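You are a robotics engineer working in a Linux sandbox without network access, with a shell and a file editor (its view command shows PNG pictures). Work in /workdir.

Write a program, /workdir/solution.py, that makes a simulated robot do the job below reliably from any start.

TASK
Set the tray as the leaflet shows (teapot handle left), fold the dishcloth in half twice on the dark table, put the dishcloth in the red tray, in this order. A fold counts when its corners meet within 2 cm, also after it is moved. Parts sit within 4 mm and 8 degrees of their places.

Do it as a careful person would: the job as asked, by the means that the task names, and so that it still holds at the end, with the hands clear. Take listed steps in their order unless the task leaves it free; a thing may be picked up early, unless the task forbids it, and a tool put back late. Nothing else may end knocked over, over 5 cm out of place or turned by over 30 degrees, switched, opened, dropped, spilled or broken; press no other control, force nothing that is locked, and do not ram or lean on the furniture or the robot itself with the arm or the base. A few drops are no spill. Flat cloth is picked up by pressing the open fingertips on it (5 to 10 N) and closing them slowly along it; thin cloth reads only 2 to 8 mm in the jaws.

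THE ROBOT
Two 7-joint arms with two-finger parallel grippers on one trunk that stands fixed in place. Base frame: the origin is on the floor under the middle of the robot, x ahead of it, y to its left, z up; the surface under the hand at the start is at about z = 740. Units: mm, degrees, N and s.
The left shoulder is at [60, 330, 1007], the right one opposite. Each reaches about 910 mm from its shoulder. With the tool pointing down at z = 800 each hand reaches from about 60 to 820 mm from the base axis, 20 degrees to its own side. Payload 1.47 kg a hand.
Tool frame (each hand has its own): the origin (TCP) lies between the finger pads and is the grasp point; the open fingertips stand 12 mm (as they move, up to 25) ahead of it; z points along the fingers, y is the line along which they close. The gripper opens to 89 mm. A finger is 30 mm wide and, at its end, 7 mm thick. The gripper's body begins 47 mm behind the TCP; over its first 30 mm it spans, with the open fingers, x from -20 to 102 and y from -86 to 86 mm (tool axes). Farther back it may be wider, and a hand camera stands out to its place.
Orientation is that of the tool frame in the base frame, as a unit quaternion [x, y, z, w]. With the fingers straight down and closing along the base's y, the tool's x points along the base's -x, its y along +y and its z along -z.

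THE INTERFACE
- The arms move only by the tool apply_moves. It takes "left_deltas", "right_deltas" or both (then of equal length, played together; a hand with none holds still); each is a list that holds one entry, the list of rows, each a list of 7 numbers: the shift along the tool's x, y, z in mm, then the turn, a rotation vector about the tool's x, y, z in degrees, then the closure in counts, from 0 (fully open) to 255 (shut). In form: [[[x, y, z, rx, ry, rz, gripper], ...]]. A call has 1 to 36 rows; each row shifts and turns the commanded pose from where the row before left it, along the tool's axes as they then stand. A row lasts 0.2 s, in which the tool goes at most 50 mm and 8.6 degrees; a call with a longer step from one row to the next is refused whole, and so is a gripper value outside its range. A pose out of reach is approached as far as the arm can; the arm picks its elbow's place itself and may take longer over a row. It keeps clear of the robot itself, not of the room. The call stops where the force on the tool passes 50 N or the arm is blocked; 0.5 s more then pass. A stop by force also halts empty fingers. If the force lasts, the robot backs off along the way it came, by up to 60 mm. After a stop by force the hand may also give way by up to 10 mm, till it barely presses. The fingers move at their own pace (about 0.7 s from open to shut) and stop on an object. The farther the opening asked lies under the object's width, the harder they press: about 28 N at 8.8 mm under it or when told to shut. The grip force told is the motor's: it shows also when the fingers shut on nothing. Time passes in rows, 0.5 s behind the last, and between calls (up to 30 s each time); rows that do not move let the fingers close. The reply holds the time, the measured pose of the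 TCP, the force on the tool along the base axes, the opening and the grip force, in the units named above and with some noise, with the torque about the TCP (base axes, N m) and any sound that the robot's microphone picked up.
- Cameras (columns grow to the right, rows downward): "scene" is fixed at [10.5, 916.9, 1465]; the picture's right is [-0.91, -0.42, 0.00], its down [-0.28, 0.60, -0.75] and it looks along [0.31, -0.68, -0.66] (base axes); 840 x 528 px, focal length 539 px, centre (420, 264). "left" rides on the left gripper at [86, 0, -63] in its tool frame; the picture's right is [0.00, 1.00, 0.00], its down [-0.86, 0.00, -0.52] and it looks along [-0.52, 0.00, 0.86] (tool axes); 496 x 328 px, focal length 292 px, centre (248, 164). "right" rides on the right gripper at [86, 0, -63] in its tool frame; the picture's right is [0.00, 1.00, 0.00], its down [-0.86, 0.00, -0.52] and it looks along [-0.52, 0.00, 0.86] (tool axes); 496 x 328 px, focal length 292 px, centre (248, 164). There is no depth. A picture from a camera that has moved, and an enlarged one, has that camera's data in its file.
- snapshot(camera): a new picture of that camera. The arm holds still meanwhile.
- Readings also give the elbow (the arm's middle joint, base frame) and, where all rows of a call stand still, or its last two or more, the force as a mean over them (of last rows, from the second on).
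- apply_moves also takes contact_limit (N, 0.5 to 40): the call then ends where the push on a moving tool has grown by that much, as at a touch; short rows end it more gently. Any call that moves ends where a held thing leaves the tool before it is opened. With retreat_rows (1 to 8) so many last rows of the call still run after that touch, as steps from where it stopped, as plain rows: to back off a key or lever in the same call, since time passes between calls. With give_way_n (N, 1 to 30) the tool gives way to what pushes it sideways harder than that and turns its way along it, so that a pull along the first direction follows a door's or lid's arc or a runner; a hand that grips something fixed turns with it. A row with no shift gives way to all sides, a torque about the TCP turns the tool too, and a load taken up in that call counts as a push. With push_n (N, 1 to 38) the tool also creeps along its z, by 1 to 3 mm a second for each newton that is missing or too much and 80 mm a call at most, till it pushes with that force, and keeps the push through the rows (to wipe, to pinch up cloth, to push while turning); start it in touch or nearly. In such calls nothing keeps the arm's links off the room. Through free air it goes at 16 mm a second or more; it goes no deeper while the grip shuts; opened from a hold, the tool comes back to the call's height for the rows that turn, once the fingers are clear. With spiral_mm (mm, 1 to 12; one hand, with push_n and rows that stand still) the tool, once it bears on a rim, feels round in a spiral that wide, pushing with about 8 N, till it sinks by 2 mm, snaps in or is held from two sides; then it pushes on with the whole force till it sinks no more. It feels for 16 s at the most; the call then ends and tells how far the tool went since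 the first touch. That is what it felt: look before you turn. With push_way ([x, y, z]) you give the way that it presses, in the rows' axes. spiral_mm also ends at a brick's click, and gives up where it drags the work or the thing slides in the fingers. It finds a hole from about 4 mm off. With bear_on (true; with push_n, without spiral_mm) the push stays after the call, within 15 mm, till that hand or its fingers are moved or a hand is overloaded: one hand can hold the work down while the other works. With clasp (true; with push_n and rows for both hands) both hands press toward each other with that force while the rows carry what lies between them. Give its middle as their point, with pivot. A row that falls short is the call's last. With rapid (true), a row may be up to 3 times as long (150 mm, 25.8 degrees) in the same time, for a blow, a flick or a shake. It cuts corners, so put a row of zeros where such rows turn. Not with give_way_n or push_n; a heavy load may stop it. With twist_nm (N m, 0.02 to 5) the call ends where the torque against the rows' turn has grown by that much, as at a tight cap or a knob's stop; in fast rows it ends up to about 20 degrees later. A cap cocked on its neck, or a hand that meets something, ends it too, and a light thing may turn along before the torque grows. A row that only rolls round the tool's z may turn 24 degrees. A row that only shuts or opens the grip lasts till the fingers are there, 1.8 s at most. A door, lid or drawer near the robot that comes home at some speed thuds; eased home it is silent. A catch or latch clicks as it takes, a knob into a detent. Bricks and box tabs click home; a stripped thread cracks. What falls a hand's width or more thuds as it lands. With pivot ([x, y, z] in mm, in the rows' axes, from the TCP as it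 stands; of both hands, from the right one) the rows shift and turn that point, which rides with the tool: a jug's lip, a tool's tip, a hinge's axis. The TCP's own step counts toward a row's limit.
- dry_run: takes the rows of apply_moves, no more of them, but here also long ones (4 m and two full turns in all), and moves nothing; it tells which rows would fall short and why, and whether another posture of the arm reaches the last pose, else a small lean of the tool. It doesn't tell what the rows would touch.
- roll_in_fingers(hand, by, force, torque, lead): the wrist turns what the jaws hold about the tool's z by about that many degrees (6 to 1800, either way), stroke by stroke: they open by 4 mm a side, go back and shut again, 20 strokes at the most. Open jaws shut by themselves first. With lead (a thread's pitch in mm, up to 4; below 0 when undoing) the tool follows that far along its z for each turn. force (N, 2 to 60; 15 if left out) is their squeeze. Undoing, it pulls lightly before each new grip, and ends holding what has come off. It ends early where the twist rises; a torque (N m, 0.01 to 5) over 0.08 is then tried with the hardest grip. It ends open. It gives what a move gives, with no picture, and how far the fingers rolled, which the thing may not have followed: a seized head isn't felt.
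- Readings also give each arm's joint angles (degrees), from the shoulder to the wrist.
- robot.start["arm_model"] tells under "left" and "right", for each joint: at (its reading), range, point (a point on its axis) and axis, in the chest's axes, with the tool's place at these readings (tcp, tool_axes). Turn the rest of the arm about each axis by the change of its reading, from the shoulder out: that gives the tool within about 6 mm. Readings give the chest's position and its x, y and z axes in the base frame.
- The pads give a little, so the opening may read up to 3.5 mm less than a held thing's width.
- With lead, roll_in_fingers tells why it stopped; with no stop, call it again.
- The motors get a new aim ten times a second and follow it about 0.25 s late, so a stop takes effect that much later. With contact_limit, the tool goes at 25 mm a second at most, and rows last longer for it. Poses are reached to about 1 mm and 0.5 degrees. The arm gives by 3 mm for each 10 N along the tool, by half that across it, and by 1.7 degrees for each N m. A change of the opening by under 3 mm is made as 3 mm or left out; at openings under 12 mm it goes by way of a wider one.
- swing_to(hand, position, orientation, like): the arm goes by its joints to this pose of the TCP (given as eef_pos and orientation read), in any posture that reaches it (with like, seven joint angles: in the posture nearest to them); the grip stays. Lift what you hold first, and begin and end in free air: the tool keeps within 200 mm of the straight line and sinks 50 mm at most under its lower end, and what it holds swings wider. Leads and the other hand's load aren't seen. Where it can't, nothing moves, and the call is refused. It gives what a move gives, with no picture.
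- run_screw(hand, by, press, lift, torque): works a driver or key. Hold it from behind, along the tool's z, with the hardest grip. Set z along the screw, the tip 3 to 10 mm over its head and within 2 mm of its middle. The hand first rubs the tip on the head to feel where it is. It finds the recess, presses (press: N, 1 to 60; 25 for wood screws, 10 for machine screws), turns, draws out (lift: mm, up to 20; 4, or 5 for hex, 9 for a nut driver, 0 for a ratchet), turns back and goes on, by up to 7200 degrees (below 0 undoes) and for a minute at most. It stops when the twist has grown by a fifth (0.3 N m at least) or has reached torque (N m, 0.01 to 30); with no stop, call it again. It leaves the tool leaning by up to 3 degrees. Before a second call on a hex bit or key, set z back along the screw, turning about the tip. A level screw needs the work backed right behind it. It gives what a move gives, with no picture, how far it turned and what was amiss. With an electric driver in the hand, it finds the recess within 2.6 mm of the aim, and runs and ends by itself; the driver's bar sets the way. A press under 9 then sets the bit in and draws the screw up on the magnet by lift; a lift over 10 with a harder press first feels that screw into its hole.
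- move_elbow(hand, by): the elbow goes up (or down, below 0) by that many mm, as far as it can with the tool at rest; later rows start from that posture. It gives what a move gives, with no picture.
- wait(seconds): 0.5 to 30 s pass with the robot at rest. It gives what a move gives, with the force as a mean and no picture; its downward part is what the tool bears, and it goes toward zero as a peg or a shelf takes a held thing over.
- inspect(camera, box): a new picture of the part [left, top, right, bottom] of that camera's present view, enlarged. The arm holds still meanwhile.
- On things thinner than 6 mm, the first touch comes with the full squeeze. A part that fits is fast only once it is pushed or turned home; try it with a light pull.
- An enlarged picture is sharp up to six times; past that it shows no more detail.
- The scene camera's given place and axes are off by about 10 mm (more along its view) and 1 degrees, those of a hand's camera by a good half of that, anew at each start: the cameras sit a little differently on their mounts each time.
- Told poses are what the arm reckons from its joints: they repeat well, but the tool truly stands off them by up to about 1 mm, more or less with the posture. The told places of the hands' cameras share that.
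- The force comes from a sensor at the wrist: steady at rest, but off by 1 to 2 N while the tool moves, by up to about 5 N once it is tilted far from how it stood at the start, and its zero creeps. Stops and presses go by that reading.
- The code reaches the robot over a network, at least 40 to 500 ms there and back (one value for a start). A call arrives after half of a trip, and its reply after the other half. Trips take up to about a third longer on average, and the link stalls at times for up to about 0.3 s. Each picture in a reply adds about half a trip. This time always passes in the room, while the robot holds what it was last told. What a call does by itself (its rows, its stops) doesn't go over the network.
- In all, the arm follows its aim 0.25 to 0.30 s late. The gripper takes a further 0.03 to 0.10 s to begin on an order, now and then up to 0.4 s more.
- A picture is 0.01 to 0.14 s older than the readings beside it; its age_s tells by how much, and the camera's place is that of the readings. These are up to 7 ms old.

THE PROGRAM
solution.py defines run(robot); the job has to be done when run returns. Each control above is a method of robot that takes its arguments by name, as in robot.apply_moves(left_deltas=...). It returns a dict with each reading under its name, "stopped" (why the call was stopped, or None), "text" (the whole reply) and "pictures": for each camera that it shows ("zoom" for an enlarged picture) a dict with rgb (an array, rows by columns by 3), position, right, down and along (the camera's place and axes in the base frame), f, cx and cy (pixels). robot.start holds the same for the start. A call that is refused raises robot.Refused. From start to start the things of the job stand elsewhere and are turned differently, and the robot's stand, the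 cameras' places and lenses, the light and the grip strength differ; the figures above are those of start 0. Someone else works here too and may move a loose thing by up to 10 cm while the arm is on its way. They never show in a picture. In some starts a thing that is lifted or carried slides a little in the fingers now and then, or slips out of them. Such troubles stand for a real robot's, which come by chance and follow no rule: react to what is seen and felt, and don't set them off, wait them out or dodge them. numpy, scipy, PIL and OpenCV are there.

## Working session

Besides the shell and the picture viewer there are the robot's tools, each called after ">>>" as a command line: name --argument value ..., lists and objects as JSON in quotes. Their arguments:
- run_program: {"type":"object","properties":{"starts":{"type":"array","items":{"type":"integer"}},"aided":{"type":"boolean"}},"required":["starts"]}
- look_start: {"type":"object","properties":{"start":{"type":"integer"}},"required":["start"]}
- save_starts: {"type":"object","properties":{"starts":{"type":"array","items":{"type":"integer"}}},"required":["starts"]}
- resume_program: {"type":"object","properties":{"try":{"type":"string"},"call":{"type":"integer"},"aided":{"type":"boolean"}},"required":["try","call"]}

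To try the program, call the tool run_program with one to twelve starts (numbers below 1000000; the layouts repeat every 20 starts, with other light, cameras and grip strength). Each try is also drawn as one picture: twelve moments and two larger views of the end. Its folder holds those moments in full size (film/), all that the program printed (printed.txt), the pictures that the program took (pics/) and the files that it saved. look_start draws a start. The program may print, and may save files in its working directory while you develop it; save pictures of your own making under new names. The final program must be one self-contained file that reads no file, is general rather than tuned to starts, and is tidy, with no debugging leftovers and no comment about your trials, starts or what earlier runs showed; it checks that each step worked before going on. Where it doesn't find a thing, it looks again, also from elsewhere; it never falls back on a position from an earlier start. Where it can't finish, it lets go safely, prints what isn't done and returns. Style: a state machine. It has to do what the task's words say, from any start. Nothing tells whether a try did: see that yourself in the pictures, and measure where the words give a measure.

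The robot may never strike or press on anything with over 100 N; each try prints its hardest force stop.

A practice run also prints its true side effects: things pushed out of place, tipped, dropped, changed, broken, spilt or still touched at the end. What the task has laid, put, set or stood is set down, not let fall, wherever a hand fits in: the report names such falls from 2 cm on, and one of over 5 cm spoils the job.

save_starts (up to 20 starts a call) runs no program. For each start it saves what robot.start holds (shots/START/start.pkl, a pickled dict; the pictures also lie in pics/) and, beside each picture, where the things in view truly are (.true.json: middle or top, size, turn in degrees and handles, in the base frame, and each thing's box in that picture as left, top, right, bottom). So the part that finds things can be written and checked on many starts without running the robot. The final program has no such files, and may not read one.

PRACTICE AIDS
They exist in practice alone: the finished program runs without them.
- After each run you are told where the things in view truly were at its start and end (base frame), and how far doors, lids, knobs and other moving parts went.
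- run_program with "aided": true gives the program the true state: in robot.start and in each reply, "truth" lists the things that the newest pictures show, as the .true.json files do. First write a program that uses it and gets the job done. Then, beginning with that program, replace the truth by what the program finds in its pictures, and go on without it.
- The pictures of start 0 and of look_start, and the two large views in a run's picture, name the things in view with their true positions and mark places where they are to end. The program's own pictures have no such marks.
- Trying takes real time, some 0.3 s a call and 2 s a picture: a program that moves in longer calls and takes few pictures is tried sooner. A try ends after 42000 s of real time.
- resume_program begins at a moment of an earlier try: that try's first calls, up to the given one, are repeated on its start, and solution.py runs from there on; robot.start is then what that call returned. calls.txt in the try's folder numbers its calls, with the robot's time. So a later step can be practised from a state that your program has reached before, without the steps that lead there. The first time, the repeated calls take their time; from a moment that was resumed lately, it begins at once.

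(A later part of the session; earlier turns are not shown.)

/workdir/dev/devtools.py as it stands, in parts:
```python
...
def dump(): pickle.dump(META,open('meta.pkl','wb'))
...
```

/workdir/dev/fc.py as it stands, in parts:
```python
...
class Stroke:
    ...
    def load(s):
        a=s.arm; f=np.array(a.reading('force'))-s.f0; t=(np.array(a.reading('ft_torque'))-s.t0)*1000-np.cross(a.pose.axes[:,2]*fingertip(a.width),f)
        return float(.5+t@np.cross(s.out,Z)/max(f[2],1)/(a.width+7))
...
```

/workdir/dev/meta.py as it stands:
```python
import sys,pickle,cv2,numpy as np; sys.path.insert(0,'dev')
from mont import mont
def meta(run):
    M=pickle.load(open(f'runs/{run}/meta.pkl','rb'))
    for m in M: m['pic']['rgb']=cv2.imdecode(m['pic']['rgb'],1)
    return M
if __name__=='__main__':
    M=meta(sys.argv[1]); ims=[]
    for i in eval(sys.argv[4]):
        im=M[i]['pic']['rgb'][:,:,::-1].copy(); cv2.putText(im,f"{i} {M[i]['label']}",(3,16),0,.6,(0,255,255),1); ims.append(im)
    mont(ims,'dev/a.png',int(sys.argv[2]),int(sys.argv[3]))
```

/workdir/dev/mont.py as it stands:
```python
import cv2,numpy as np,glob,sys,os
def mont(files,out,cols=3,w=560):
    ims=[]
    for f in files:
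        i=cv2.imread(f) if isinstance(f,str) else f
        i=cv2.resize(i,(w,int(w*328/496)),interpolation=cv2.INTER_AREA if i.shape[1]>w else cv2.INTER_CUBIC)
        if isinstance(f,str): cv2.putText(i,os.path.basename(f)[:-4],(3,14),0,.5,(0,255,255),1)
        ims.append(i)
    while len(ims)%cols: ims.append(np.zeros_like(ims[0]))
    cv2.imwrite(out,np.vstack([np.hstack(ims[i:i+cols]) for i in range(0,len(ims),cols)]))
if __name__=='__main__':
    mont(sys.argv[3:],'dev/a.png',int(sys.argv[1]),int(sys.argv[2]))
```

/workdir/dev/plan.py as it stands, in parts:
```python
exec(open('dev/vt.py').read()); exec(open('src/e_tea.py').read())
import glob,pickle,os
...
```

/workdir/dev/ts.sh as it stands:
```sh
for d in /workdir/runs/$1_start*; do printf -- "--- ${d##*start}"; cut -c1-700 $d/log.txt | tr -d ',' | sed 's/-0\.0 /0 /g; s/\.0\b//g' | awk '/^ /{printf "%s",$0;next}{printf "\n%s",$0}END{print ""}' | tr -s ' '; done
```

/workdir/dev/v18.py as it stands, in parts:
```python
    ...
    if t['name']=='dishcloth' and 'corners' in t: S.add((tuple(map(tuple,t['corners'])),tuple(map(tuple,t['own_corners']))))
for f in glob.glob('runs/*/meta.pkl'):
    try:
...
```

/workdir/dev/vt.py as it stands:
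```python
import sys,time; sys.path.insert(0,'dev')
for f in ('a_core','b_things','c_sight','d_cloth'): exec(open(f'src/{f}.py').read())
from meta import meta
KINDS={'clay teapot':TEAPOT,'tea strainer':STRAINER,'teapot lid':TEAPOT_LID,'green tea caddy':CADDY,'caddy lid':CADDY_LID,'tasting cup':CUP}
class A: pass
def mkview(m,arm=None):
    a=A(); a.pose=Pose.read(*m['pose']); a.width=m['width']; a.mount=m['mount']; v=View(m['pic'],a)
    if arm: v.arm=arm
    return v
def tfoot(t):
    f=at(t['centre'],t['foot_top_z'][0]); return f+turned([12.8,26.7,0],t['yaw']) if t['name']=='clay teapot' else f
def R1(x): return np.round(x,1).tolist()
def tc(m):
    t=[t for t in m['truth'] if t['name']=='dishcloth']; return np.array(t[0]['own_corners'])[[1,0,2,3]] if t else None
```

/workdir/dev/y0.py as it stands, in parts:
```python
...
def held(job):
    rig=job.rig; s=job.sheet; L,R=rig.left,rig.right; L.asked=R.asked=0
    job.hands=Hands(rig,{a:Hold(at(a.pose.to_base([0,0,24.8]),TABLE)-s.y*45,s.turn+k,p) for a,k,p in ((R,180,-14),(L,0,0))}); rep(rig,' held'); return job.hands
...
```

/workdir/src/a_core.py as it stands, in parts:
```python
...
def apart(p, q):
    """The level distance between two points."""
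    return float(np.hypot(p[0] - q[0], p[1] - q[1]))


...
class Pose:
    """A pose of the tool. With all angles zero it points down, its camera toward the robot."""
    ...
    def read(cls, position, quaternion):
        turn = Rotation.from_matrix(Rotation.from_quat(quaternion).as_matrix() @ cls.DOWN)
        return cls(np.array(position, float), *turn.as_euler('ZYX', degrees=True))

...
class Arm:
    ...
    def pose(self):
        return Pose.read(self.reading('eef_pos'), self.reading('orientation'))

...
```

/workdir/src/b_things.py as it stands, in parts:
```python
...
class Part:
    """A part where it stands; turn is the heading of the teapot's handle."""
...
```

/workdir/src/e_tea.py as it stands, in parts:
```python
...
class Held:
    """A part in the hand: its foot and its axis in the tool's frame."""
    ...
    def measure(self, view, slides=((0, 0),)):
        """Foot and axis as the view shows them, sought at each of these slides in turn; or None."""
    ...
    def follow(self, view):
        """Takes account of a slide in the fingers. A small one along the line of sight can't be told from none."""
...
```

>>> run_program --starts '[38,39,40,42,43,44,45,46,49,50,51,52]' --aided true

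```text
start 38: the program ran to its end; ended at 544 s after 316 calls; force stops 0; side effects: none; picture: runs/163_start38/film.png
truly, at the start (base frame, mm): clay teapot middle [393.0, 223.0, 772.0], turned -93.0 degrees; tea strainer middle [355.0, 73.0, 758.0], turned 76.0 degrees; teapot lid middle [366.0, -45.0, 756.0], turned 94.0 degrees; green tea caddy middle [455.0, 119.0, 775.0], turned 0.0 degrees; caddy lid middle [442.0, -32.0, 750.0], turned 90.0 degrees; tasting cup middle [500.0, 327.0, 765.0], turned 2.0 degrees; tasting cup middle [337.0, 438.0, 765.0], turned -24.0 degrees; tasting cup middle [567.0, 440.0, 765.0], turned 68.0 degrees; tasting cup middle [484.0, 415.0, 765.0], turned -104.0 degrees; dishcloth middle [469.0, -234.0, 741.0], its own corners [[301.0, -83.0, 741.0], [287.0, -356.0, 741.0], [630.0, -379.0, 741.0], [643.0, -105.0, 742.0]], 100% lying open; dark table top [630.0, -100.0, 740.0], turned -90.0 degrees; towel basket top [500.0, -500.0, 745.0], turned -90.0 degrees; bamboo tea tray middle [585.0, 125.0, 748.0], turned -90.0 degrees; red tray middle [500.0, -500.0, 755.0], turned -90.0 degrees
truly, at the end (base frame, mm): clay teapot middle [630.0, 172.0, 780.0], turned -179.0 degrees; teapot lid middle [619.0, 146.0, 823.0], turned 124.0 degrees; green tea caddy middle [625.0, 36.0, 783.0], turned -9.0 degrees; caddy lid middle [625.0, 36.0, 814.0], turned 91.0 degrees; tasting cup middle [533.0, 30.0, 773.0], turned -38.0 degrees; tasting cup middle [533.0, 221.0, 773.0], turned 56.0 degrees; dishcloth middle [502.0, -504.0, 749.0], its own corners [[414.0, -436.0, 748.0], [425.0, -435.0, 751.0], [424.0, -447.0, 751.0], [423.0, -444.0, 746.0]], 29% lying open; dark table top [630.0, -100.0, 740.0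], turned -90.0 degrees; towel basket top [500.0, -500.0, 745.0], turned -90.0 degrees; red tray middle [500.0, -500.0, 755.0], turned -90.0 degrees; red end cap middle [500.0, 685.0, 753.0], turned 90.0 degrees; orange offer flag middle [580.0, 700.0, 773.0], turned -90.0 degrees; red end cap middle [500.0, 740.0, 753.0], turned 90.0 degrees; bamboo tea tray middle [585.0, 125.0, 748.0], turned -90.0 degrees
grip: the cup is not where it was
Done.

start 39: the program ran to its end; ended at 544 s after 302 calls; force stops 0; side effects: none; picture: runs/163_start39/film.png
truly, at the start (base frame, mm): clay teapot middle [387.0, 286.0, 772.0], turned 165.0 degrees; tea strainer middle [362.0, 157.0, 758.0], turned 91.0 degrees; teapot lid middle [331.0, 69.0, 756.0], turned 98.0 degrees; green tea caddy middle [448.0, 158.0, 775.0], turned 94.0 degrees; caddy lid middle [415.0, 41.0, 750.0], turned -2.0 degrees; tasting cup middle [335.0, 411.0, 765.0], turned 88.0 degrees; tasting cup middle [352.0, 527.0, 765.0], turned -109.0 degrees; tasting cup middle [557.0, 454.0, 765.0], turned -63.0 degrees; tasting cup middle [703.0, 424.0, 765.0], turned -118.0 degrees; dishcloth middle [489.0, -126.0, 741.0], its own corners [[316.0, 20.0, 741.0], [311.0, -253.0, 741.0], [654.0, -265.0, 741.0], [659.0, 9.0, 742.0]], 100% lying open; dark table top [630.0, 0.0, 740.0], turned -90.0 degrees; towel basket top [500.0, -400.0, 745.0], turned -90.0 degrees; bamboo tea tray middle [585.0, 225.0, 748.0], turned -90.0 degrees; tea tray leaflet middle [831.0, 120.0, 873.0], turned -86.0 degrees
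truly, at the end (base frame, mm): clay teapot middle [631.0, 271.0, 780.0], turned -178.0 degrees; teapot lid middle [619.0, 244.0, 823.0], turned 125.0 degrees; green tea caddy middle [625.0, 136.0, 783.0], turned 72.0 degrees; caddy lid middle [626.0, 136.0, 814.0], turned 16.0 degrees; tasting cup middle [533.0, 256.0, 773.0], turned 19.0 degrees; tasting cup middle [533.0, 321.0, 773.0], turned -48.0 degrees; tasting cup middle [533.0, 128.0, 773.0], turned -93.0 degrees; tasting cup middle [533.0, 193.0, 773.0], turned 67.0 degrees; dishcloth middle [501.0, -401.0, 749.0], its own corners [[417.0, -332.0, 748.0], [423.0, -337.0, 753.0], [421.0, -347.0, 752.0], [425.0, -336.0, 746.0]], 27% lying open; dark table top [630.0, 0.0, 740.0], turned -90.0 degrees; towel basket top [500.0, -400.0, 745.0], turned -90.0 degrees; red tray middle [500.0, -400.0, 755.0], turned -90.0 degrees; bamboo tea tray middle [585.0, 225.0, 748.0], turned -90.0 degrees
Done.

start 40: the program ran to its end; ended at 535 s after 289 calls; force stops 0; side effects: none; picture: runs/163_start40/film.png
truly, at the start (base frame, mm): clay teapot middle [306.0, 307.0, 772.0], turned 4.0 degrees; tea strainer middle [249.0, 138.0, 758.0], turned 90.0 degrees; teapot lid middle [247.0, 55.0, 756.0], turned 78.0 degrees; green tea caddy middle [328.0, 168.0, 775.0], turned 87.0 degrees; caddy lid middle [338.0, 66.0, 750.0], turned 70.0 degrees; tasting cup middle [541.0, 437.0, 765.0], turned 134.0 degrees; tasting cup middle [255.0, 472.0, 765.0], turned -59.0 degrees; tasting cup middle [371.0, 447.0, 765.0], turned 74.0 degrees; tasting cup middle [432.0, 537.0, 765.0], turned -119.0 degrees; dishcloth middle [378.0, -133.0, 741.0], its own corners [[205.0, 13.0, 741.0],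 [200.0, -261.0, 741.0], [543.0, -273.0, 741.0], [548.0, 1.0, 742.0]], 100% lying open; dark table top [530.0, 0.0, 740.0], turned -90.0 degrees; towel basket top [400.0, -400.0, 745.0], turned -90.0 degrees; bamboo tea tray middle [485.0, 225.0, 748.0], turned -90.0 degrees; tea tray leaflet middle [755.0, 148.0, 873.0], turned -90.0 degrees
truly, at the end (base frame, mm): clay teapot middle [533.0, 270.0, 780.0], turned 176.0 degrees; teapot lid middle [520.0, 246.0, 823.0], turned 138.0 degrees; green tea caddy middle [526.0, 137.0, 783.0], turned 77.0 degrees; caddy lid middle [526.0, 137.0, 814.0], turned 80.0 degrees; tasting cup middle [432.0, 193.0, 773.0], turned 25.0 degrees; tasting cup middle [433.0, 257.0, 773.0], turned 141.0 degrees; tasting cup middle [432.0, 129.0, 773.0], turned 24.0 degrees; tasting cup middle [432.0, 322.0, 773.0], turned -59.0 degrees; dishcloth middle [397.0, -404.0, 750.0], its own corners [[312.0, -338.0, 748.0], [328.0, -340.0, 749.0], [321.0, -350.0, 754.0], [320.0, -342.0, 746.0]], 28% lying open; dark table top [530.0, 0.0, 740.0], turned -90.0 degrees; towel basket top [400.0, -400.0, 745.0], turned -90.0 degrees; red tray middle [400.0, -400.0, 755.0], turned -90.0 degrees; bamboo tea tray middle [485.0, 225.0, 748.0], turned -90.0 degrees
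Done.

start 42: the program ran to its end; ended at 742 s after 354 calls; force stops 1, the hardest at 56 N; side effects: none; picture: runs/163_start42/film.png
truly, at the start (base frame, mm): clay teapot middle [375.0, 211.0, 772.0], turned -2.0 degrees; tea strainer middle [344.0, 62.0, 758.0], turned 84.0 degrees; teapot lid middle [353.0, -33.0, 756.0], turned 116.0 degrees; green tea caddy middle [441.0, 55.0, 775.0], turned 96.0 degrees; caddy lid middle [507.0, -53.0, 750.0], turned 87.0 degrees; tasting cup middle [590.0, 319.0, 765.0], turned 133.0 degrees; tasting cup middle [591.0, 432.0, 765.0], turned -9.0 degrees; tasting cup middle [502.0, 367.0, 765.0], turned 27.0 degrees; tasting cup middle [339.0, 375.0, 765.0], turned -117.0 degrees; dishcloth middle [491.0, -248.0, 741.0], its own corners [[317.0, -104.0, 741.0], [314.0, -377.0, 741.0], [657.0, -386.0, 741.0], [660.0, -112.0, 742.0]], 100% lying open; dark table top [630.0, -100.0, 740.0], turned -90.0 degrees; towel basket top [500.0, -500.0, 745.0], turned -90.0 degrees; bamboo tea tray middle [585.0, 125.0, 748.0], turned -90.0 degrees; tea tray leaflet middle [826.0, 163.0, 873.0], turned -94.0 degrees
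truly, at the end (base frame, mm): clay teapot middle [632.0, 171.0, 780.0], turned 178.0 degrees; green tea caddy middle [450.0, 50.0, 775.0], turned -78.0 degrees; caddy lid middle [450.0, 50.0, 806.0], turned -34.0 degrees; tasting cup middle [590.0, 319.0, 765.0], turned 133.0 degrees; tasting cup middle [591.0, 432.0, 765.0], turned -9.0 degrees; tasting cup middle [502.0, 367.0, 765.0], turned 27.0 degrees; tasting cup middle [339.0, 375.0, 765.0], turned -117.0 degrees; dishcloth middle [491.0, -248.0, 741.0], its own corners [[317.0, -104.0, 741.0], [314.0, -377.0, 741.0], [657.0, -386.0, 741.0], [660.0, -112.0, 742.0]], 100% lying open; red tray middle [500.0, -500.0, 755.0], turned -90.0 degrees; red end cap middle [500.0, 685.0, 753.0], turned 90.0 degrees; orange offer flag middle [580.0, 700.0, 773.0], turned -90.0 degrees; red end cap middle [500.0, 740.0, 753.0], turned 90.0 degrees; bamboo tea tray middle [585.0, 125.0, 748.0], turned -90.0 degrees
set_down: the caddy lid did not go into its place
park: the caddy lid had to be stood on a free spot
park: the caddy lid had to be stood on a free spot
park: the caddy lid had to be stood on a free spot
Not done: the caddy lid is not set; the cup is not set; the cup is not set; the cup is not set; the cup is not set; the first fold's corners do not meet; the second fold's corners do not meet; the dishcloth is not in the red tray.

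start 43: the program ran to its end; ended at 645 s after 301 calls; force stops 0; side effects: none; picture: runs/163_start43/film.png
truly, at the start (base frame, mm): clay teapot middle [342.0, 243.0, 772.0], turned 0.0 degrees; tea strainer middle [280.0, 109.0, 758.0], turned 87.0 degrees; teapot lid middle [292.0, 17.0, 756.0], turned 76.0 degrees; green tea caddy middle [379.0, 102.0, 775.0], turned -90.0 degrees; caddy lid middle [397.0, 20.0, 750.0], turned 89.0 degrees; tasting cup middle [560.0, 429.0, 765.0], turned 93.0 degrees; tasting cup middle [354.0, 486.0, 765.0], turned -78.0 degrees; tasting cup middle [367.0, 405.0, 765.0], turned -51.0 degrees; tasting cup middle [637.0, 383.0, 765.0], turned -152.0 degrees; dishcloth middle [498.0, -189.0, 741.0], its own corners [[325.0, -43.0, 741.0], [320.0, -317.0, 741.0], [663.0, -329.0, 741.0], [668.0, -55.0, 742.0]], 100% lying open; dark table top [580.0, -50.0, 740.0], turned -90.0 degrees; towel basket top [450.0, -450.0, 745.0], turned -90.0 degrees; bamboo tea tray middle [535.0, 175.0, 748.0], turned -90.0 degrees; tea tray leaflet middle [799.0, 195.0, 873.0], turned -89.0 degrees
truly, at the end (base frame, mm): clay teapot middle [582.0, 221.0, 780.0], turned 179.0 degrees; teapot lid middle [569.0, 195.0, 823.0], turned 156.0 degrees; green tea caddy middle [576.0, 87.0, 783.0], turned -91.0 degrees; caddy lid middle [576.0, 87.0, 814.0], turned 77.0 degrees; tasting cup middle [483.0, 207.0, 773.0], turned -148.0 degrees; tasting cup middle [482.0, 271.0, 773.0], turned -18.0 degrees; tasting cup middle [483.0, 143.0, 773.0], turned 149.0 degrees; tasting cup middle [484.0, 79.0, 773.0], turned 27.0 degrees; dishcloth middle [452.0, -452.0, 749.0], its own corners [[371.0, -377.0, 748.0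], [375.0, -381.0, 753.0], [379.0, -389.0, 754.0], [380.0, -381.0, 746.0]], 27% lying open; towel basket top [450.0, -450.0, 745.0], turned -90.0 degrees; red tray middle [450.0, -450.0, 755.0], turned -90.0 degrees; bamboo tea tray middle [535.0, 175.0, 748.0], turned -90.0 degrees
Done.

start 44: the program ran to its end; ended at 769 s after 378 calls; force stops 0; side effects: none; picture: runs/163_start44/film.png
truly, at the start (base frame, mm): clay teapot middle [306.0, 281.0, 772.0], turned 1.0 degrees; tea strainer middle [260.0, 161.0, 758.0], turned 88.0 degrees; teapot lid middle [259.0, 69.0, 756.0], turned 83.0 degrees; green tea caddy middle [342.0, 138.0, 775.0], turned 87.0 degrees; caddy lid middle [339.0, 51.0, 750.0], turned 96.0 degrees; tasting cup middle [383.0, 508.0, 765.0], turned -138.0 degrees; tasting cup middle [430.0, 421.0, 765.0], turned 107.0 degrees; tasting cup middle [284.0, 416.0, 765.0], turned 106.0 degrees; tasting cup middle [511.0, 487.0, 765.0], turned 70.0 degrees; dishcloth middle [372.0, -137.0, 741.0], its own corners [[195.0, 4.0, 741.0], [198.0, -269.0, 741.0], [541.0, -270.0, 741.0], [537.0, 3.0, 742.0]], 100% lying open; dark table top [530.0, 0.0, 740.0], turned -90.0 degrees; towel basket top [400.0, -400.0, 745.0], turned -90.0 degrees; tea tray leaflet middle [685.0, 293.0, 873.0], turned -90.0 degrees; bamboo tea tray middle [485.0, 225.0, 748.0], turned -90.0 degrees; red tray middle [400.0, -400.0, 755.0], turned -90.0 degrees
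truly, at the end (base frame, mm): clay teapot middle [532.0, 271.0, 780.0], turned 178.0 degrees; teapot lid middle [519.0, 245.0, 823.0], turned -177.0 degrees; green tea caddy middle [525.0, 136.0, 783.0], turned 27.0 degrees; caddy lid middle [526.0, 136.0, 814.0], turned 136.0 degrees; tasting cup middle [433.0, 321.0, 773.0], turned -78.0 degrees; tasting cup middle [433.0, 129.0, 773.0], turned 67.0 degrees; tasting cup middle [433.0, 192.0, 773.0], turned -24.0 degrees; tasting cup middle [433.0, 257.0, 773.0], turned 60.0 degrees; dishcloth middle [398.0, -407.0, 750.0], its own corners [[306.0, -345.0, 748.0], [323.0, -339.0, 755.0], [319.0, -358.0, 755.0], [315.0, -352.0, 746.0]], 28% lying open; dark table top [530.0, 0.0, 740.0], turned -90.0 degrees; towel basket top [400.0, -400.0, 745.0], turned -90.0 degrees; red tray middle [400.0, -400.0, 755.0], turned -90.0 degrees; bamboo tea tray middle [485.0, 225.0, 748.0], turned -90.0 degrees; tea tray leaflet middle [685.0, 293.0, 873.0], turned -90.0 degrees
grip: the caddy lid is not where it was
take_stack: the fingers did not get all plies of the folded dishcloth
take_stack: the fingers did not get all plies of the folded dishcloth
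Not done: the second fold's corners do not meet.

start 45: the program ran to its end; ended at 595 s after 315 calls; force stops 0; side effects: none; picture: runs/163_start45/film.png
truly, at the start (base frame, mm): clay teapot middle [386.0, 216.0, 772.0], turned -7.0 degrees; tea strainer middle [338.0, 55.0, 758.0], turned 78.0 degrees; teapot lid middle [352.0, -30.0, 756.0], turned 93.0 degrees; green tea caddy middle [577.0, -61.0, 775.0], turned 97.0 degrees; caddy lid middle [438.0, 27.0, 750.0], turned 71.0 degrees; tasting cup middle [504.0, 313.0, 765.0], turned 44.0 degrees; tasting cup middle [345.0, 348.0, 765.0], turned 137.0 degrees; tasting cup middle [607.0, 304.0, 765.0], turned -170.0 degrees; tasting cup middle [635.0, 379.0, 765.0], turned -80.0 degrees; dishcloth middle [478.0, -239.0, 741.0], its own corners [[303.0, -96.0, 741.0], [302.0, -369.0, 741.0], [645.0, -376.0, 741.0], [646.0, -103.0, 742.0]], 100% lying open; dark table top [630.0, -100.0, 740.0], turned -90.0 degrees; towel basket top [500.0, -500.0, 745.0], turned -90.0 degrees; bamboo tea tray middle [585.0, 125.0, 748.0], turned -90.0 degrees; red tray middle [500.0, -500.0, 755.0], turned -90.0 degrees
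truly, at the end (base frame, mm): clay teapot middle [632.0, 171.0, 780.0], turned 179.0 degrees; green tea caddy middle [626.0, 37.0, 783.0], turned 97.0 degrees; caddy lid middle [626.0, 37.0, 814.0], turned 71.0 degrees; tasting cup middle [532.0, 29.0, 773.0], turned 14.0 degrees; tasting cup middle [533.0, 222.0, 773.0], turned -133.0 degrees; tasting cup middle [532.0, 94.0, 773.0], turned 30.0 degrees; tasting cup middle [534.0, 158.0, 773.0], turned -129.0 degrees; dishcloth middle [499.0, -502.0, 749.0], its own corners [[410.0, -436.0, 748.0], [417.0, -436.0, 754.0], [417.0, -450.0, 752.0], [421.0, -441.0, 746.0]], 28% lying open; dark table top [630.0, -100.0, 740.0], turned -90.0 degrees; towel basket top [500.0, -500.0, 745.0], turned -90.0 degrees; red tray middle [500.0, -500.0, 755.0], turned -90.0 degrees; red end cap middle [500.0, 685.0, 753.0], turned 90.0 degrees; orange offer flag middle [580.0, 700.0, 773.0], turned -90.0 degrees; red end cap middle [500.0, 740.0, 753.0], turned 90.0 degrees; bamboo tea tray middle [585.0, 125.0, 748.0], turned -90.0 degrees
Done.

start 46: the program ran to its end; ended at 695 s after 310 calls; force stops 0; side effects: none; picture: runs/163_start46/film.png
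truly, at the start (base frame, mm): clay teapot middle [293.0, 293.0, 772.0], turned 0.0 degrees; tea strainer middle [292.0, 444.0, 758.0], turned -4.0 degrees; teapot lid middle [262.0, 75.0, 756.0], turned -103.0 degrees; green tea caddy middle [349.0, 152.0, 775.0], turned 77.0 degrees; caddy lid middle [274.0, 165.0, 750.0], turned 89.0 degrees; tasting cup middle [631.0, 499.0, 765.0], turned -167.0 degrees; tasting cup middle [472.0, 522.0, 765.0], turned 70.0 degrees; tasting cup middle [381.0, 528.0, 765.0], turned -154.0 degrees; tasting cup middle [420.0, 424.0, 765.0], turned 22.0 degrees; dishcloth middle [378.0, -126.0, 741.0], its own corners [[189.0, -3.0, 741.0], [217.0, -275.0, 741.0], [559.0, -244.0, 741.0], [530.0, 28.0, 742.0]], 100% lying open; dark table top [530.0, 0.0, 740.0], turned -90.0 degrees; bamboo tea tray middle [485.0, 225.0, 748.0], turned -90.0 degrees; tea tray leaflet middle [701.0, 209.0, 873.0], turned -87.0 degrees; red tray middle [400.0, -400.0, 755.0], turned -90.0 degrees
truly, at the end (base frame, mm): clay teapot middle [532.0, 271.0, 780.0], turned 178.0 degrees; teapot lid middle [519.0, 244.0, 823.0], turned -13.0 degrees; green tea caddy middle [525.0, 137.0, 783.0], turned 47.0 degrees; caddy lid middle [525.0, 137.0, 814.0], turned 106.0 degrees; tasting cup middle [432.0, 321.0, 773.0], turned -176.0 degrees; tasting cup middle [433.0, 193.0, 773.0], turned -50.0 degrees; tasting cup middle [433.0, 256.0, 773.0], turned -53.0 degrees; tasting cup middle [433.0, 128.0, 773.0], turned -18.0 degrees; dishcloth middle [402.0, -402.0, 749.0], its own corners [[317.0, -332.0, 748.0], [325.0, -334.0, 754.0], [327.0, -346.0, 754.0], [327.0, -337.0, 746.0]], 28% lying open; dark table top [530.0, 0.0, 740.0], turned -90.0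 degrees; towel basket top [400.0, -400.0, 745.0], turned -90.0 degrees; red tray middle [400.0, -400.0, 755.0], turned -90.0 degrees; bamboo tea tray middle [485.0, 225.0, 748.0], turned -90.0 degrees; tea tray leaflet middle [701.0, 209.0, 873.0], turned -87.0 degrees
Done.

start 49: the program ran to its end; ended at 622 s after 286 calls; force stops 0; side effects: none; picture: runs/163_start49/film.png
truly, at the start (base frame, mm): clay teapot middle [340.0, 283.0, 772.0], turned -3.0 degrees; tea strainer middle [321.0, 150.0, 758.0], turned 110.0 degrees; teapot lid middle [314.0, 62.0, 756.0], turned 93.0 degrees; green tea caddy middle [405.0, 152.0, 775.0], turned 87.0 degrees; caddy lid middle [400.0, 66.0, 750.0], turned 94.0 degrees; tasting cup middle [390.0, 400.0, 765.0], turned 94.0 degrees; tasting cup middle [598.0, 442.0, 765.0], turned -101.0 degrees; tasting cup middle [514.0, 423.0, 765.0], turned -13.0 degrees; tasting cup middle [469.0, 545.0, 765.0], turned -31.0 degrees; dishcloth middle [436.0, -135.0, 741.0], its own corners [[254.0, 0.0, 741.0], [266.0, -273.0, 741.0], [609.0, -264.0, 741.0], [597.0, 9.0, 742.0]], 100% lying open; dark table top [580.0, 0.0, 740.0], turned -90.0 degrees; bamboo tea tray middle [535.0, 225.0, 748.0], turned -90.0 degrees; red tray middle [450.0, -400.0, 755.0], turned -90.0 degrees; tea tray leaflet middle [794.0, 179.0, 873.0], turned -96.0 degrees
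truly, at the end (base frame, mm): clay teapot middle [582.0, 271.0, 780.0], turned 179.0 degrees; tea strainer middle [570.0, 245.0, 796.0], turned 127.0 degrees; teapot lid middle [570.0, 245.0, 823.0], turned 173.0 degrees; green tea caddy middle [576.0, 137.0, 783.0], turned 78.0 degrees; caddy lid middle [576.0, 136.0, 814.0], turned 94.0 degrees; tasting cup middle [483.0, 129.0, 773.0], turned 54.0 degrees; tasting cup middle [483.0, 257.0, 773.0], turned 19.0 degrees; tasting cup middle [482.0, 193.0, 773.0], turned -124.0 degrees; tasting cup middle [482.0, 322.0, 773.0], turned 30.0 degrees; dishcloth middle [451.0, -400.0, 749.0], its own corners [[375.0, -328.0, 748.0], [375.0, -332.0, 753.0], [374.0, -342.0, 752.0], [379.0, -334.0, 746.0]], 27% lying open; towel basket top [450.0, -400.0, 745.0], turned -90.0 degrees; red tray middle [450.0, -400.0, 755.0], turned -90.0 degrees; bamboo tea tray middle [535.0, 225.0, 748.0], turned -90.0 degrees
Done.

start 50: the program ran to its end; ended at 530 s after 300 calls; force stops 1, the hardest at 50 N; side effects: none; picture: runs/163_start50/film.png
truly, at the start (base frame, mm): clay teapot middle [274.0, 381.0, 772.0], turned -10.0 degrees; tea strainer middle [231.0, 251.0, 758.0], turned 99.0 degrees; teapot lid middle [244.0, 170.0, 756.0], turned 87.0 degrees; green tea caddy middle [549.0, 506.0, 775.0], turned -78.0 degrees; caddy lid middle [341.0, 224.0, 750.0], turned 95.0 degrees; tasting cup middle [314.0, 514.0, 765.0], turned -79.0 degrees; tasting cup middle [650.0, 605.0, 765.0], turned -61.0 degrees; tasting cup middle [459.0, 543.0, 765.0], turned 46.0 degrees; tasting cup middle [344.0, 623.0, 765.0], turned 60.0 degrees; dishcloth middle [428.0, -33.0, 741.0], its own corners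 [[243.0, 98.0, 741.0], [261.0, -175.0, 741.0], [604.0, -158.0, 741.0], [586.0, 115.0, 742.0]], 100% lying open; dark table top [530.0, 100.0, 740.0], turned -90.0 degrees; towel basket top [400.0, -300.0, 745.0], turned -90.0 degrees; bamboo tea tray middle [485.0, 325.0, 748.0], turned -90.0 degrees; tea tray leaflet middle [721.0, 326.0, 873.0], turned -96.0 degrees; red tray middle [400.0, -300.0, 755.0], turned -90.0 degrees
truly, at the end (base frame, mm): clay teapot middle [531.0, 371.0, 780.0], turned -179.0 degrees; teapot lid middle [520.0, 345.0, 823.0], turned 130.0 degrees; green tea caddy middle [526.0, 237.0, 783.0], turned 162.0 degrees; caddy lid middle [526.0, 237.0, 814.0], turned 105.0 degrees; tasting cup middle [432.0, 229.0, 773.0], turned -139.0 degrees; tasting cup middle [433.0, 421.0, 773.0], turned -82.0 degrees; tasting cup middle [433.0, 293.0, 773.0], turned -79.0 degrees; tasting cup middle [433.0, 357.0, 773.0], turned -40.0 degrees; dishcloth middle [400.0, -302.0, 749.0], its own corners [[319.0, -232.0, 748.0], [321.0, -235.0, 754.0], [318.0, -246.0, 756.0], [326.0, -237.0, 746.0]], 29% lying open; dark table top [530.0, 100.0, 740.0], turned -90.0 degrees; towel basket top [400.0, -300.0, 745.0], turned -90.0 degrees; bamboo tea tray middle [485.0, 325.0, 748.0], turned -90.0 degrees; red tray middle [400.0, -300.0, 755.0], turned -90.0 degrees; tea tray leaflet middle [721.0, 326.0, 873.0], turned -96.0 degrees
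Done.

start 51: the program ran to its end; ended at 521 s after 295 calls; force stops 0; side effects: none; picture: runs/163_start51/film.png
truly, at the start (base frame, mm): clay teapot middle [415.0, 356.0, 772.0], turned -3.0 degrees; tea strainer middle [331.0, 190.0, 758.0], turned 95.0 degrees; teapot lid middle [345.0, 109.0, 756.0], turned 84.0 degrees; green tea caddy middle [442.0, 223.0, 775.0], turned 100.0 degrees; caddy lid middle [576.0, 94.0, 750.0], turned 160.0 degrees; tasting cup middle [613.0, 477.0, 765.0], turned -10.0 degrees; tasting cup middle [518.0, 539.0, 765.0], turned 153.0 degrees; tasting cup middle [681.0, 586.0, 765.0], turned -40.0 degrees; tasting cup middle [411.0, 516.0, 765.0], turned 85.0 degrees; dishcloth middle [469.0, -89.0, 741.0], its own corners [[295.0, 56.0, 741.0], [292.0, -217.0, 741.0], [635.0, -228.0, 741.0], [638.0, 46.0, 742.0]], 100% lying open; dark table top [630.0, 50.0, 740.0], turned -90.0 degrees; towel basket top [500.0, -350.0, 745.0], turned -90.0 degrees; red end cap middle [500.0, 835.0, 753.0], turned 90.0 degrees; red tray middle [500.0, -350.0, 755.0], turned -90.0 degrees; orange offer flag middle [580.0, 850.0, 773.0], turned -90.0 degrees; spacer tube middle [530.0, 960.0, 766.0], turned 90.0 degrees
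truly, at the end (base frame, mm): caddy lid middle [626.0, 188.0, 814.0], turned -131.0 degrees; tasting cup middle [532.0, 179.0, 773.0], turned -49.0 degrees; tasting cup middle [533.0, 243.0, 773.0], turned 32.0 degrees; tasting cup middle [533.0, 308.0, 773.0], turned 4.0 degrees; dishcloth middle [500.0, -350.0, 749.0], its own corners [[414.0, -281.0, 748.0], [418.0, -286.0, 755.0], [416.0, -294.0, 755.0], [426.0, -286.0, 746.0]], 28% lying open; dark table top [630.0, 50.0, 740.0], turned -90.0 degrees; towel basket top [500.0, -350.0, 745.0], turned -90.0 degrees; red tray middle [500.0, -350.0, 755.0], turned -90.0 degrees; bamboo tea tray middle [585.0, 275.0, 748.0], turned -90.0 degrees
Done.

start 52: the program ran to its end; ended at 334 s after 152 calls; force stops 0; side effects: none; picture: runs/163_start52/film.png
truly, at the start (base frame, mm): clay teapot middle [309.0, 374.0, 772.0], turned -1.0 degrees; tea strainer middle [246.0, 189.0, 758.0], turned 69.0 degrees; teapot lid middle [267.0, 101.0, 756.0], turned 89.0 degrees; green tea caddy middle [342.0, 191.0, 775.0], turned 100.0 degrees; caddy lid middle [350.0, 109.0, 750.0], turned 85.0 degrees; tasting cup middle [265.0, 505.0, 765.0], turned 41.0 degrees; tasting cup middle [435.0, 468.0, 765.0], turned 103.0 degrees; tasting cup middle [453.0, 573.0, 765.0], turned -117.0 degrees; tasting cup middle [639.0, 484.0, 765.0], turned 52.0 degrees; dishcloth middle [370.0, -79.0, 741.0], its own corners [[199.0, 69.0, 741.0], [191.0, -205.0, 741.0], [533.0, -221.0, 741.0], [541.0, 53.0, 742.0]], 100% lying open; dark table top [530.0, 50.0, 740.0], turned -90.0 degrees; red end cap middle [400.0, 835.0, 753.0], turned 90.0 degrees; bamboo tea tray middle [485.0, 275.0, 748.0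], turned -90.0 degrees; tea tray leaflet middle [752.0, 202.0, 873.0], turned -87.0 degrees; red end cap middle [400.0, 890.0, 753.0], turned 90.0 degrees; orange offer flag middle [480.0, 850.0, 773.0], turned -90.0 degrees
truly, at the end (base frame, mm): clay teapot middle [481.0, 320.0, 785.0], turned -156.0 degrees; tea strainer middle [246.0, 189.0, 758.0], turned 69.0 degrees; teapot lid middle [267.0, 101.0, 756.0], turned 89.0 degrees; green tea caddy middle [342.0, 191.0, 775.0], turned 100.0 degrees; caddy lid middle [350.0, 109.0, 750.0], turned 85.0 degrees; tasting cup middle [265.0, 505.0, 765.0], turned 41.0 degrees; tasting cup middle [435.0, 468.0, 765.0], turned 103.0 degrees; tasting cup middle [453.0, 573.0, 765.0], turned -117.0 degrees; tasting cup middle [639.0, 484.0, 765.0], turned 52.0 degrees; dishcloth middle [370.0, -79.0, 741.0], its own corners [[199.0, 69.0, 741.0], [191.0, -205.0, 741.0], [533.0, -221.0, 741.0], [541.0, 53.0, 742.0]], 100% lying open; dark table top [530.0, 50.0, 740.0], turned -90.0 degrees; towel basket top [400.0, -350.0, 745.0], turned -90.0 degrees; bamboo tea tray middle [485.0, 275.0, 748.0], turned -90.0 degrees; red tray middle [400.0, -350.0, 755.0], turned -90.0 degrees; tea tray leaflet middle [752.0, 202.0, 873.0], turned -87.0 degrees
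grip: the teapot is not where it was
carry: a move did not get through (stopped in row 4 (left hand): the held thing left the tool; the commanded pose is now the measured one)
park: there is no free spot for the teapot
park: there is no free spot for the teapot
Not done: the teapot is not set; the strainer is not set; the teapot lid is not set; the caddy is not set; the caddy lid is not set; the cup is not set; the cup is not set; the cup is not set; the cup is not set; the first fold's corners do not meet; the second fold's corners do not meet; the dishcloth is not in the red tray.
```

```bash
cd /workdir && sh dev/ts.sh 163 | cut -c1-330
```

```text
--- 38
TROUBLE grip the cup is not where it was 210 pic 42 63.8 88.9 [-66.7 32.1 0 0]
TEA 332
e1 [-5 2 -13 3] [180 286] w 11 9.1 sh 0 cr -18 -14 -13 -6 -2 / -21 -3 0 -1 6 down(-3 1) 4 -43 16|9 -48 8|12 -2 -2
STACK(1 0) 12 6 4|11 -8 7|13 -3 -2 max 15 14 sz 178 145 st -8 6 gap 13 bw 4.2 laid 11 1 6|10 -12 8|8 -8 -2
_TRAY(1 0) 11 1 3|10 -11 3|9 -8 -2 max 15 14 sz 175 144 st -8 7 gap 14
--- 39
TEA 325
e1 [0 1 -9 2] [177 284] w 7.3 3.1 sh 0 cr -18 -13 -4 -4 -4 -3 -2 / -4 0 2 2 2 2 2 down(4 4) 4 -57 16|4 -57 12|9 -3 -2
STACK(-5 -4) 7 -4 5|4 -14 6|9 -1 -2 max 16 14 sz 177 144 st -2 11 gap 13 bw 3.1 laid 6 -5 7|4 -16 7|8 -4 -2
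_TRAY(1 0) 6 -5 5|4 -15 4|8 -4 -2 max 16 15 sz 174 141 st -2 11 gap 13
--- 40
slide teapot 15 [0 0 2.9] err [1.7 0.1 2.1 3 2]
slide cup 50 [0 0 -1.7] err [0 0.5 2 0]
TEA 310
e1 [-3 1 -10 3] [177 284] w 8.4 6 sh 0 cr -16 -13 -8 -2 / -7 1 0 5 down(-2 0) 4 -50 19|7 -50 13|11 -2 -2
STACK(2 0) 3 0 5|1 -12 7|11 -2 -2 max 16 14 sz 176 141 st 1 10 gap 13 bw 3.6 laid 4 -3 6|3 -13 8|9 -4 -2
_TRAY(0 0) 16 -2 1|9 -12 6|8 -4 -2 max 16 16 sz 173 143 st -6 11 gap 15
--- 42
slide caddy lid 36 [0 0 0] err [0.3 1.1 12.1 1]
TROUBLE set_down the caddy lid did not go into its place 273 pic 36 50.4 88.8 [-116.8 -90.5 -87 1]
STOP 277.3 stopped in row 13 (left hand): the force on the tool passed its limit at 56 N (the readings are from after the stop); th [('left' [619 -76 831] [26 52 18 64 -18 63 -15])] []
TROUBLE park the caddy lid had to be stood on a free spot 429 pic 61 67.6 88.8 [2.5 -2.4 -45.4 0]
TROUBLE park the caddy lid had to be stood on a free spot 581 pic 86 67.6 88.8 [-9.4 13.4 -13.3 0]
TROUBLE park the caddy lid had to be stood on a free spot 734 pic 111 67.6 88.8 [0.9 -2.3 -47.4 0]
--- 43
TEA 385
e1 [-4 2 -9 4] [178 284] w 11.5 12.5 sh 0 cr -18 -12 -2 -2 0 / -14 -6 -2 0 -1 down(4 0) 5 -58 14|10 -60 9|9 -4 -2
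STACK(-4 -2) 5 -5 6|11 -12 7|10 -4 -2 max 17 16 sz 176 142 st -8 10 gap 15 bw 3.2 laid 5 -4 6|8 -13 9|9 -4 -2
_TRAY(1 0) 4 -4 5|8 -12 6|9 -4 -2 max 15 14 sz 176 141 st -5 10 gap 14
--- 44
TROUBLE grip the caddy lid is not where it was 181 pic 34 67.9 88.9 [18.6 -68.7 0 0]
TEA 374
e1 [-3 2 -11 4] [176 284] w 10.8 4.5 sh 0 cr -18 -18 -14 -12 -4 / -16 -4 0 -1 14 down(-3 3) 3 -44 16|5 -52 9|11 -4 -2
STACK(4 -1) 2 8 6|1 -8 8|7 -3 -2 max 16 16 sz 176 146 st 2 15 gap 18
TROUBLE take_stack the fingers did not get all plies of the folded dishcloth 568 pic 96 44.1 33.9 [176 146]
STACK(1 5) 3 8 6|2 -8 10|7 -3 -2 max 16 16 sz 173 146 st 0 14 gap 16
TROUBLE take_stack the fingers did not get all plies of the folded dishcloth 596 pic 99 44.1 33.6 [172.7 146]
STACK(4 15) 3 8 6|2 -10 9|7 -3 -2 max 18 18 sz 174 145 st 1 15 gap 18 bw 2.8
STACK(10 -21) 7 5 6|3 -14 7|7 -5 -2 max 19 19 sz 175 145 st 3 17 gap 20 bw 3.1
STACK(-3 -27) 6 3 8|0 -17 6|5 -8 -2 max 20 20 sz 174 145 st 4 17 gap 20 bw 3.1 laid 9 6 6|9 -13 8|7 -6 -2
_TRAY(-4 0) 17 6 7|13 -13 7|9 -7 -2 max 19 19 sz 179 146 st -11 7 gap 16
--- 45
TEA 357
e1 [-6 2 -13 3] [178 283] w 7.9 4 sh 0 cr -19 -4 -4 -2 -2 -2 -2 / -4 0 0 0 0 0 -0 down(11 4) 4 -68 19|10 -69 13|14 -3 -1
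STACK(0 -1) 10 3 7|9 -14 9|13 -3 -1 max 18 17 sz 175 145 st -8 11 gap 17 bw 3.5 laid 8 0 10|8 -17 11|10 -5 -2
_TRAY(2 0) 7 0 6|7 -14 4|11 -5 -2 max 16 15 sz 172 142 st -6 11 gap 15
--- 46
TEA 403
e1 [-5 1 -13 2] [178 283] w 8 3.5 sh 0 cr -4 -4 / 0 3 down(-2 -16) 8 -56 19|18 -57 12|13 0 -1
STACK(0 -2) 8 1 9|16 -13 7|13 0 -1 max 21 20 sz 176 140 st -11 12 gap 19 bw 3.5
STACK(3 -36) 6 1 7|10 -13 4|12 1 -1 max 16 16 sz 175 141 st -6 11 gap 15 bw 4 laid 5 -3 9|8 -15 6|11 -4 -2
_TRAY(1 0) 8 -2 6|10 -14 6|10 -5 -2 max 18 17 sz 175 139 st -7 12 gap 17
--- 49
TEA 370
e1 [-5 1 -14 2] [179 285] w 8 12.7 sh 0 cr -16 -10 -6 -2 / -10 -4 3 11 down(-2 2) 4 -53 19|8 -53 15|13 -3 -1
STACK(1 -2) 3 -3 8|4 -12 9|13 -3 -1 max 16 13 sz 177 141 st 0 11 gap 13 bw 3.6 laid 5 -4 7|5 -14 10|11 -4 -2
_TRAY(9 2) 0 -4 5|-1 -14 4|4 -6 -2 max 14 14 sz 173 142 st 4 12 gap 15
--- 50
STOP 79.9 stopped in row 2 (left hand): the force on the tool passed its limit at 50 N (the readings are from after the stop); the [('left' [290 406 818] [-38 -33 25 172 21 40 107])] []
TEA 322
e1 [-5 2 -12 3] [177 283] w 8.4 12 sh 0 cr -18 -12 -7 -3 -2 / -14 -2 -3 5 4 down(-1 2) 3 -48 16|7 -48 11|11 -2 -2
STACK(2 0) 4 -1 8|3 -10 8|12 -3 -1 max 14 12 sz 175 141 st 1 11 gap 13 bw 3.6 laid 5 -4 7|3 -14 11|10 -5 -2
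_TRAY(5 0) 2 -3 6|-1 -14 8|7 -5 -2 max 16 14 sz 172 139 st 3 11 gap 14
--- 51
TEA 301
e1 [-7 1 -14 2] [178 284] w 8.4 13.3 sh 0 cr -18 -14 -5 -4 -2 -2 / -15 -4 0 4 4 8 down(-1 5) 5 -51 17|11 -51 13|14 -2 -1
STACK(1 -1) 2 -5 8|8 -11 7|13 -3 -1 max 15 13 sz 174 141 st -5 9 gap 13 bw 3.4 laid 4 -5 7|8 -12 10|12 -5 -2
_TRAY(0 0) 4 -5 7|2 -13 7|12 -5 -2 max 15 13 sz 172 140 st -1 9 gap 12
--- 52
TROUBLE grip the teapot is not where it was 88 pic 15 83.6 88.8 [66 -17.8 0 5 0]
TROUBLE carry a move did not get through (stopped in row 4 (left hand): the held thing left the tool; th 173 pic 29 55.6 88.8 [0.2 -0.1 0 0 0]
TROUBLE park there is no free spot for the teapot 246 pic 43 68.8 88.8 [-2.3 0.3 -3 0 0]
TROUBLE park there is no free spot for the teapot 322 pic 57 68.8 88.8 [-2.9 -0.5 -3 -1 0]
```

```bash
cd /workdir && awk '$2>68 && $2<90' runs/163_start50/calls.txt; python3 - <<'E'
exec(open('dev/vt.py').read())
from mont import mont
M=meta('163_start50'); ims=[]
for i in range(11,17):
    m=M[i]; p=Pose.read(*m['pose']); print(i,m['label'],R1(p.p),R1([p.yaw,p.pitch,p.roll]),m['width'],[(t['centre'],t['yaw'],t['tilt']) for t in m['truth'] if t['name']=='clay teapot'])
    if m['label'] in('grip','__init__'): ims.append(m['pic']['rgb'][:,:,::-1].copy())
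M=meta('163_start42')
for i in (34,35):
    m=M[i]; p=Pose.read(*m['pose']); print(i,m['label'],R1(p.p),R1([p.yaw,p.pitch,p.roll]),m['width'],[(t['centre'],t['yaw'],t['tilt']) for t in m['truth'] if t['name']=='caddy lid'])
    ims.append(m['pic']['rgb'][:,:,::-1].copy())
mont(ims,'dev/a.png',4,380)
E
```

```text
29 68.4 s apply_moves
30 70.7 s swing_to
31 75.5 s apply_moves
32 75.6 s snapshot
33 76.9 s apply_moves
34 77.0 s snapshot
35 78.6 s apply_moves
36 79.9 s apply_moves
37 79.9 s snapshot
38 87.9 s apply_moves
39 89.1 s apply_moves
40 89.2 s snapshot
11 look_at [375.3, 227.9, 1029.5] [-89.7, 22.7, -0.1] 88.8 [([274.0, 381.0, 772.0], -10.0, 0)]
12 look_at [386.6, 601.6, 1029.2] [89.9, 22.7, -0.0] 88.8 [([274.0, 381.0, 772.0], -10.0, 0)]
13 approach [290.9, 405.4, 893.9] [-39.9, -0.1, -0.1] 83.6 [([274.0, 381.0, 772.0], -10.0, 0)]
14 grip [289.9, 405.5, 838.9] [-39.9, -0.0, -0.1] 83.6 [([274.0, 381.0, 772.0], -10.0, 0)]
15 __init__ [290.2, 406.1, 817.7] [-40.4, -0.0, -0.1] 67.2 [([273.0, 382.0, 772.0], -9.0, 0)]
16 carry [519.6, 345.2, 850.7] [149.7, 0.1, 0.2] 67.2 [([531.0, 372.0, 805.0], -179.0, 0)]
34 __init__ [508.4, -52.4, 766.3] [100.0, -0.3, 0.1] 50.8 [([508.0, -53.0, 750.0], 88.0, 0)]
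35 carry [625.2, 39.1, 865.4] [150.0, -0.3, -0.2] 50.4 [([625.0, 38.0, 838.0], 139.0, 1)]
```

View /workdir/dev/a.png

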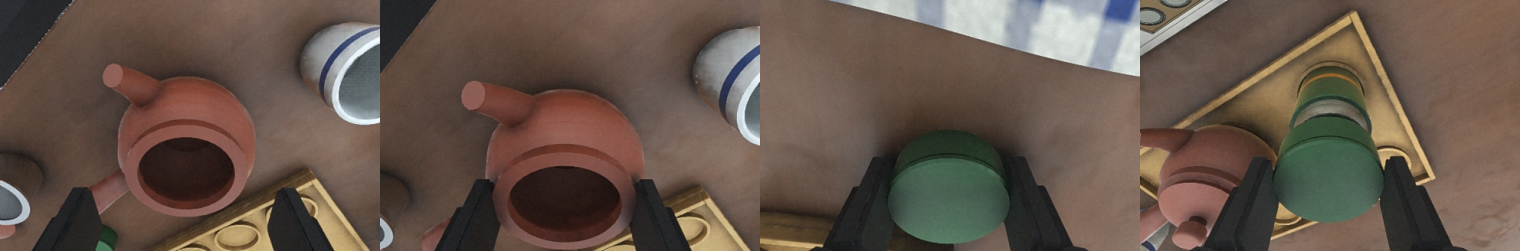

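```bash
cd /workdir && cat > dev/sl.py <<'E'
exec(open('dev/vt.py').read()); exec(open('src/e_tea.py').read())
import glob,pickle,os
if not os.path.exists('dev/held.pkl'):
    D=[]
    for d in sorted(glob.glob('runs/*/meta.pkl')):
        r=d.split('/')[1]
        if int(r[:3])<55: continue
        M=pickle.load(open(d,'rb'))
        for a,b in zip(M,M[1:]):
            if a['label']=='__init__' and b['label']=='carry' and a['truth']: D.append((r,a,b))
    pickle.dump(D,open('dev/held.pkl','wb'))
D=pickle.load(open('dev/held.pkl','rb'))
def one(k):
    r,a,b=D[k]; a=dict(a,pic=dict(a['pic'],rgb=cv2.imdecode(a['pic']['rgb'],1))); b=dict(b,pic=dict(b['pic'],rgb=cv2.imdecode(b['pic']['rgb'],1)))
    va,vb=mkview(a),mkview(b)
    ta=min((t for t in a['truth'] if t['name'] in KINDS),key=lambda t:apart(tfoot(t),va.pose.p)); kind=KINDS[ta['name']]
    T=[t for t in b['truth'] if t['name']==ta['name']]
    if not T or apart(tfoot(ta),va.pose.p)>25: return
    tb=min(T,key=lambda t:apart(tfoot(t),vb.pose.p))
    arm=A(); arm.pose=va.pose; arm.width=a['width']; arm.look=lambda:va
    h=Held(arm,Part(kind,tfoot(ta),ta['yaw']-90),Z); f0=h.foot; arm.pose=vb.pose; arm.width=b['width']
    if not h.holds: return
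    last=h.measure(vb,h.SLIDES)
    try: h.follow(vb)
    except Trouble: pass
    fb=tfoot(tb); fb[2]=tb['centre'][2]-(ta['centre'][2]-tfoot(ta)[2])
    true=(fb-vb.pose.p)@vb.pose.axes
    return r,kind.name,bool(h.first),bool(last),true-f0,h.foot-f0,tb['tilt'],(h.first and last) and np.subtract(last,h.first)[0],h.first and h.first[0]-f0
if __name__=='__main__':
    from multiprocessing import Pool
    R=[x for x in Pool(8).map(one,range(len(D))) if x]; print(len(R),'first none',Counter(x[1] for x in R if not x[2]),'last none',Counter(x[1] for x in R if not x[3]))
    for x in R:
        if np.linalg.norm(x[4])>3 or np.linalg.norm((x[4]-x[5])[[0,2]])>2.5: print(x[0],x[1],int(x[2]),int(x[3]),'true',R1(x[4]),'used',R1(x[5]),x[6],'raw',None if x[7] is None else R1(x[7]))
    pickle.dump(R,open('dev/held_r.pkl','wb'))
E
nproc; time OMP_NUM_THREADS=1 python3 dev/sl.py
```

```text
2
931 first none Counter({'cup': 62, 'caddy': 9, 'caddy lid': 4, 'strainer': 2}) last none Counter({'teapot lid': 101, 'cup': 34, 'strainer': 9, 'caddy': 7, 'caddy lid': 6})
055_start134 cup 1 1 true [-0.2, 0.5, -6.6] used [0.0, 0.0, -6.0] 1 raw [-0.2, -0.0, -5.8]
056_start126 cup 1 1 true [-0.6, -0.7, -4.4] used [0.0, 0.0, -4.4] 1 raw [-0.4, -0.9, -4.1]
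056_start132 cup 1 1 true [-0.7, -0.6, 14.1] used [0.0, 0.0, 13.8] 1 raw [0.0, -0.9, 13.8]
056_start134 teapot 1 1 true [1.2, 0.7, 2.4] used [0.0, 0.0, 0.0] 0 raw [-0.2, -0.2, 1.7]
062_start140 cup 1 1 true [-0.4, -0.6, -2.7] used [0.0, 0.0, 0.0] 0 raw [0.6, 0.1, -2.6]
101_start167 caddy 1 1 true [0.4, 0.9, 4.0] used [0.0, 0.0, 3.7] 1 raw [0.3, 0.4, 3.5]
122_start180 caddy 1 1 true [-11.9, 1.6, 14.0] used [-8.0, 0.0, 10.0] 5 raw [-13.5, 2.9, 14.1]
122_start181 teapot lid 1 1 true [-0.3, 0.6, 0.2] used [0.0, 0.0, -3.6] 1 raw [0.6, 1.4, -4.2]
122_start184 cup 1 0 true [-0.0, -0.7, -4.8] used [0.0, 0.0, 0.0] 1 raw None
132_start192 cup 0 0 true [-0.7, 0.3, -5.3] used [0.0, 0.0, 0.0] 0 raw None
132_start195 cup 1 1 true [-2.8, 0.0, -0.7] used [0.0, 0.0, 0.0] 0 raw [-0.0, -0.0, -0.2]
132_start195 cup 1 1 true [-4.3, -1.2, 12.3] used [0.0, 0.0, 10.2] 2 raw [-3.5, -1.1, 13.1]
132_start198 cup 1 1 true [-0.5, 0.5, 6.6] used [0.0, 0.0, 5.9] 0 raw [-0.7, -0.1, 6.4]
145_start22 caddy lid 1 1 true [0.1, -0.2, 6.4] used [0.0, 0.0, 7.0] 0 raw [1.1, -0.1, 6.1]
145_start37 caddy lid 1 1 true [-0.0, -0.3, 3.9] used [0.0, 0.0, 3.5] 0 raw [-1.0, 0.4, 4.3]
163_start42 caddy lid 1 1 true [-0.1, 1.2, 11.1] used [0.0, 0.0, 11.8] 1 raw [-1.4, 0.3, 12.9]
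real	1m12.854s
user	2m5.787s
sys	0m2.752s
```

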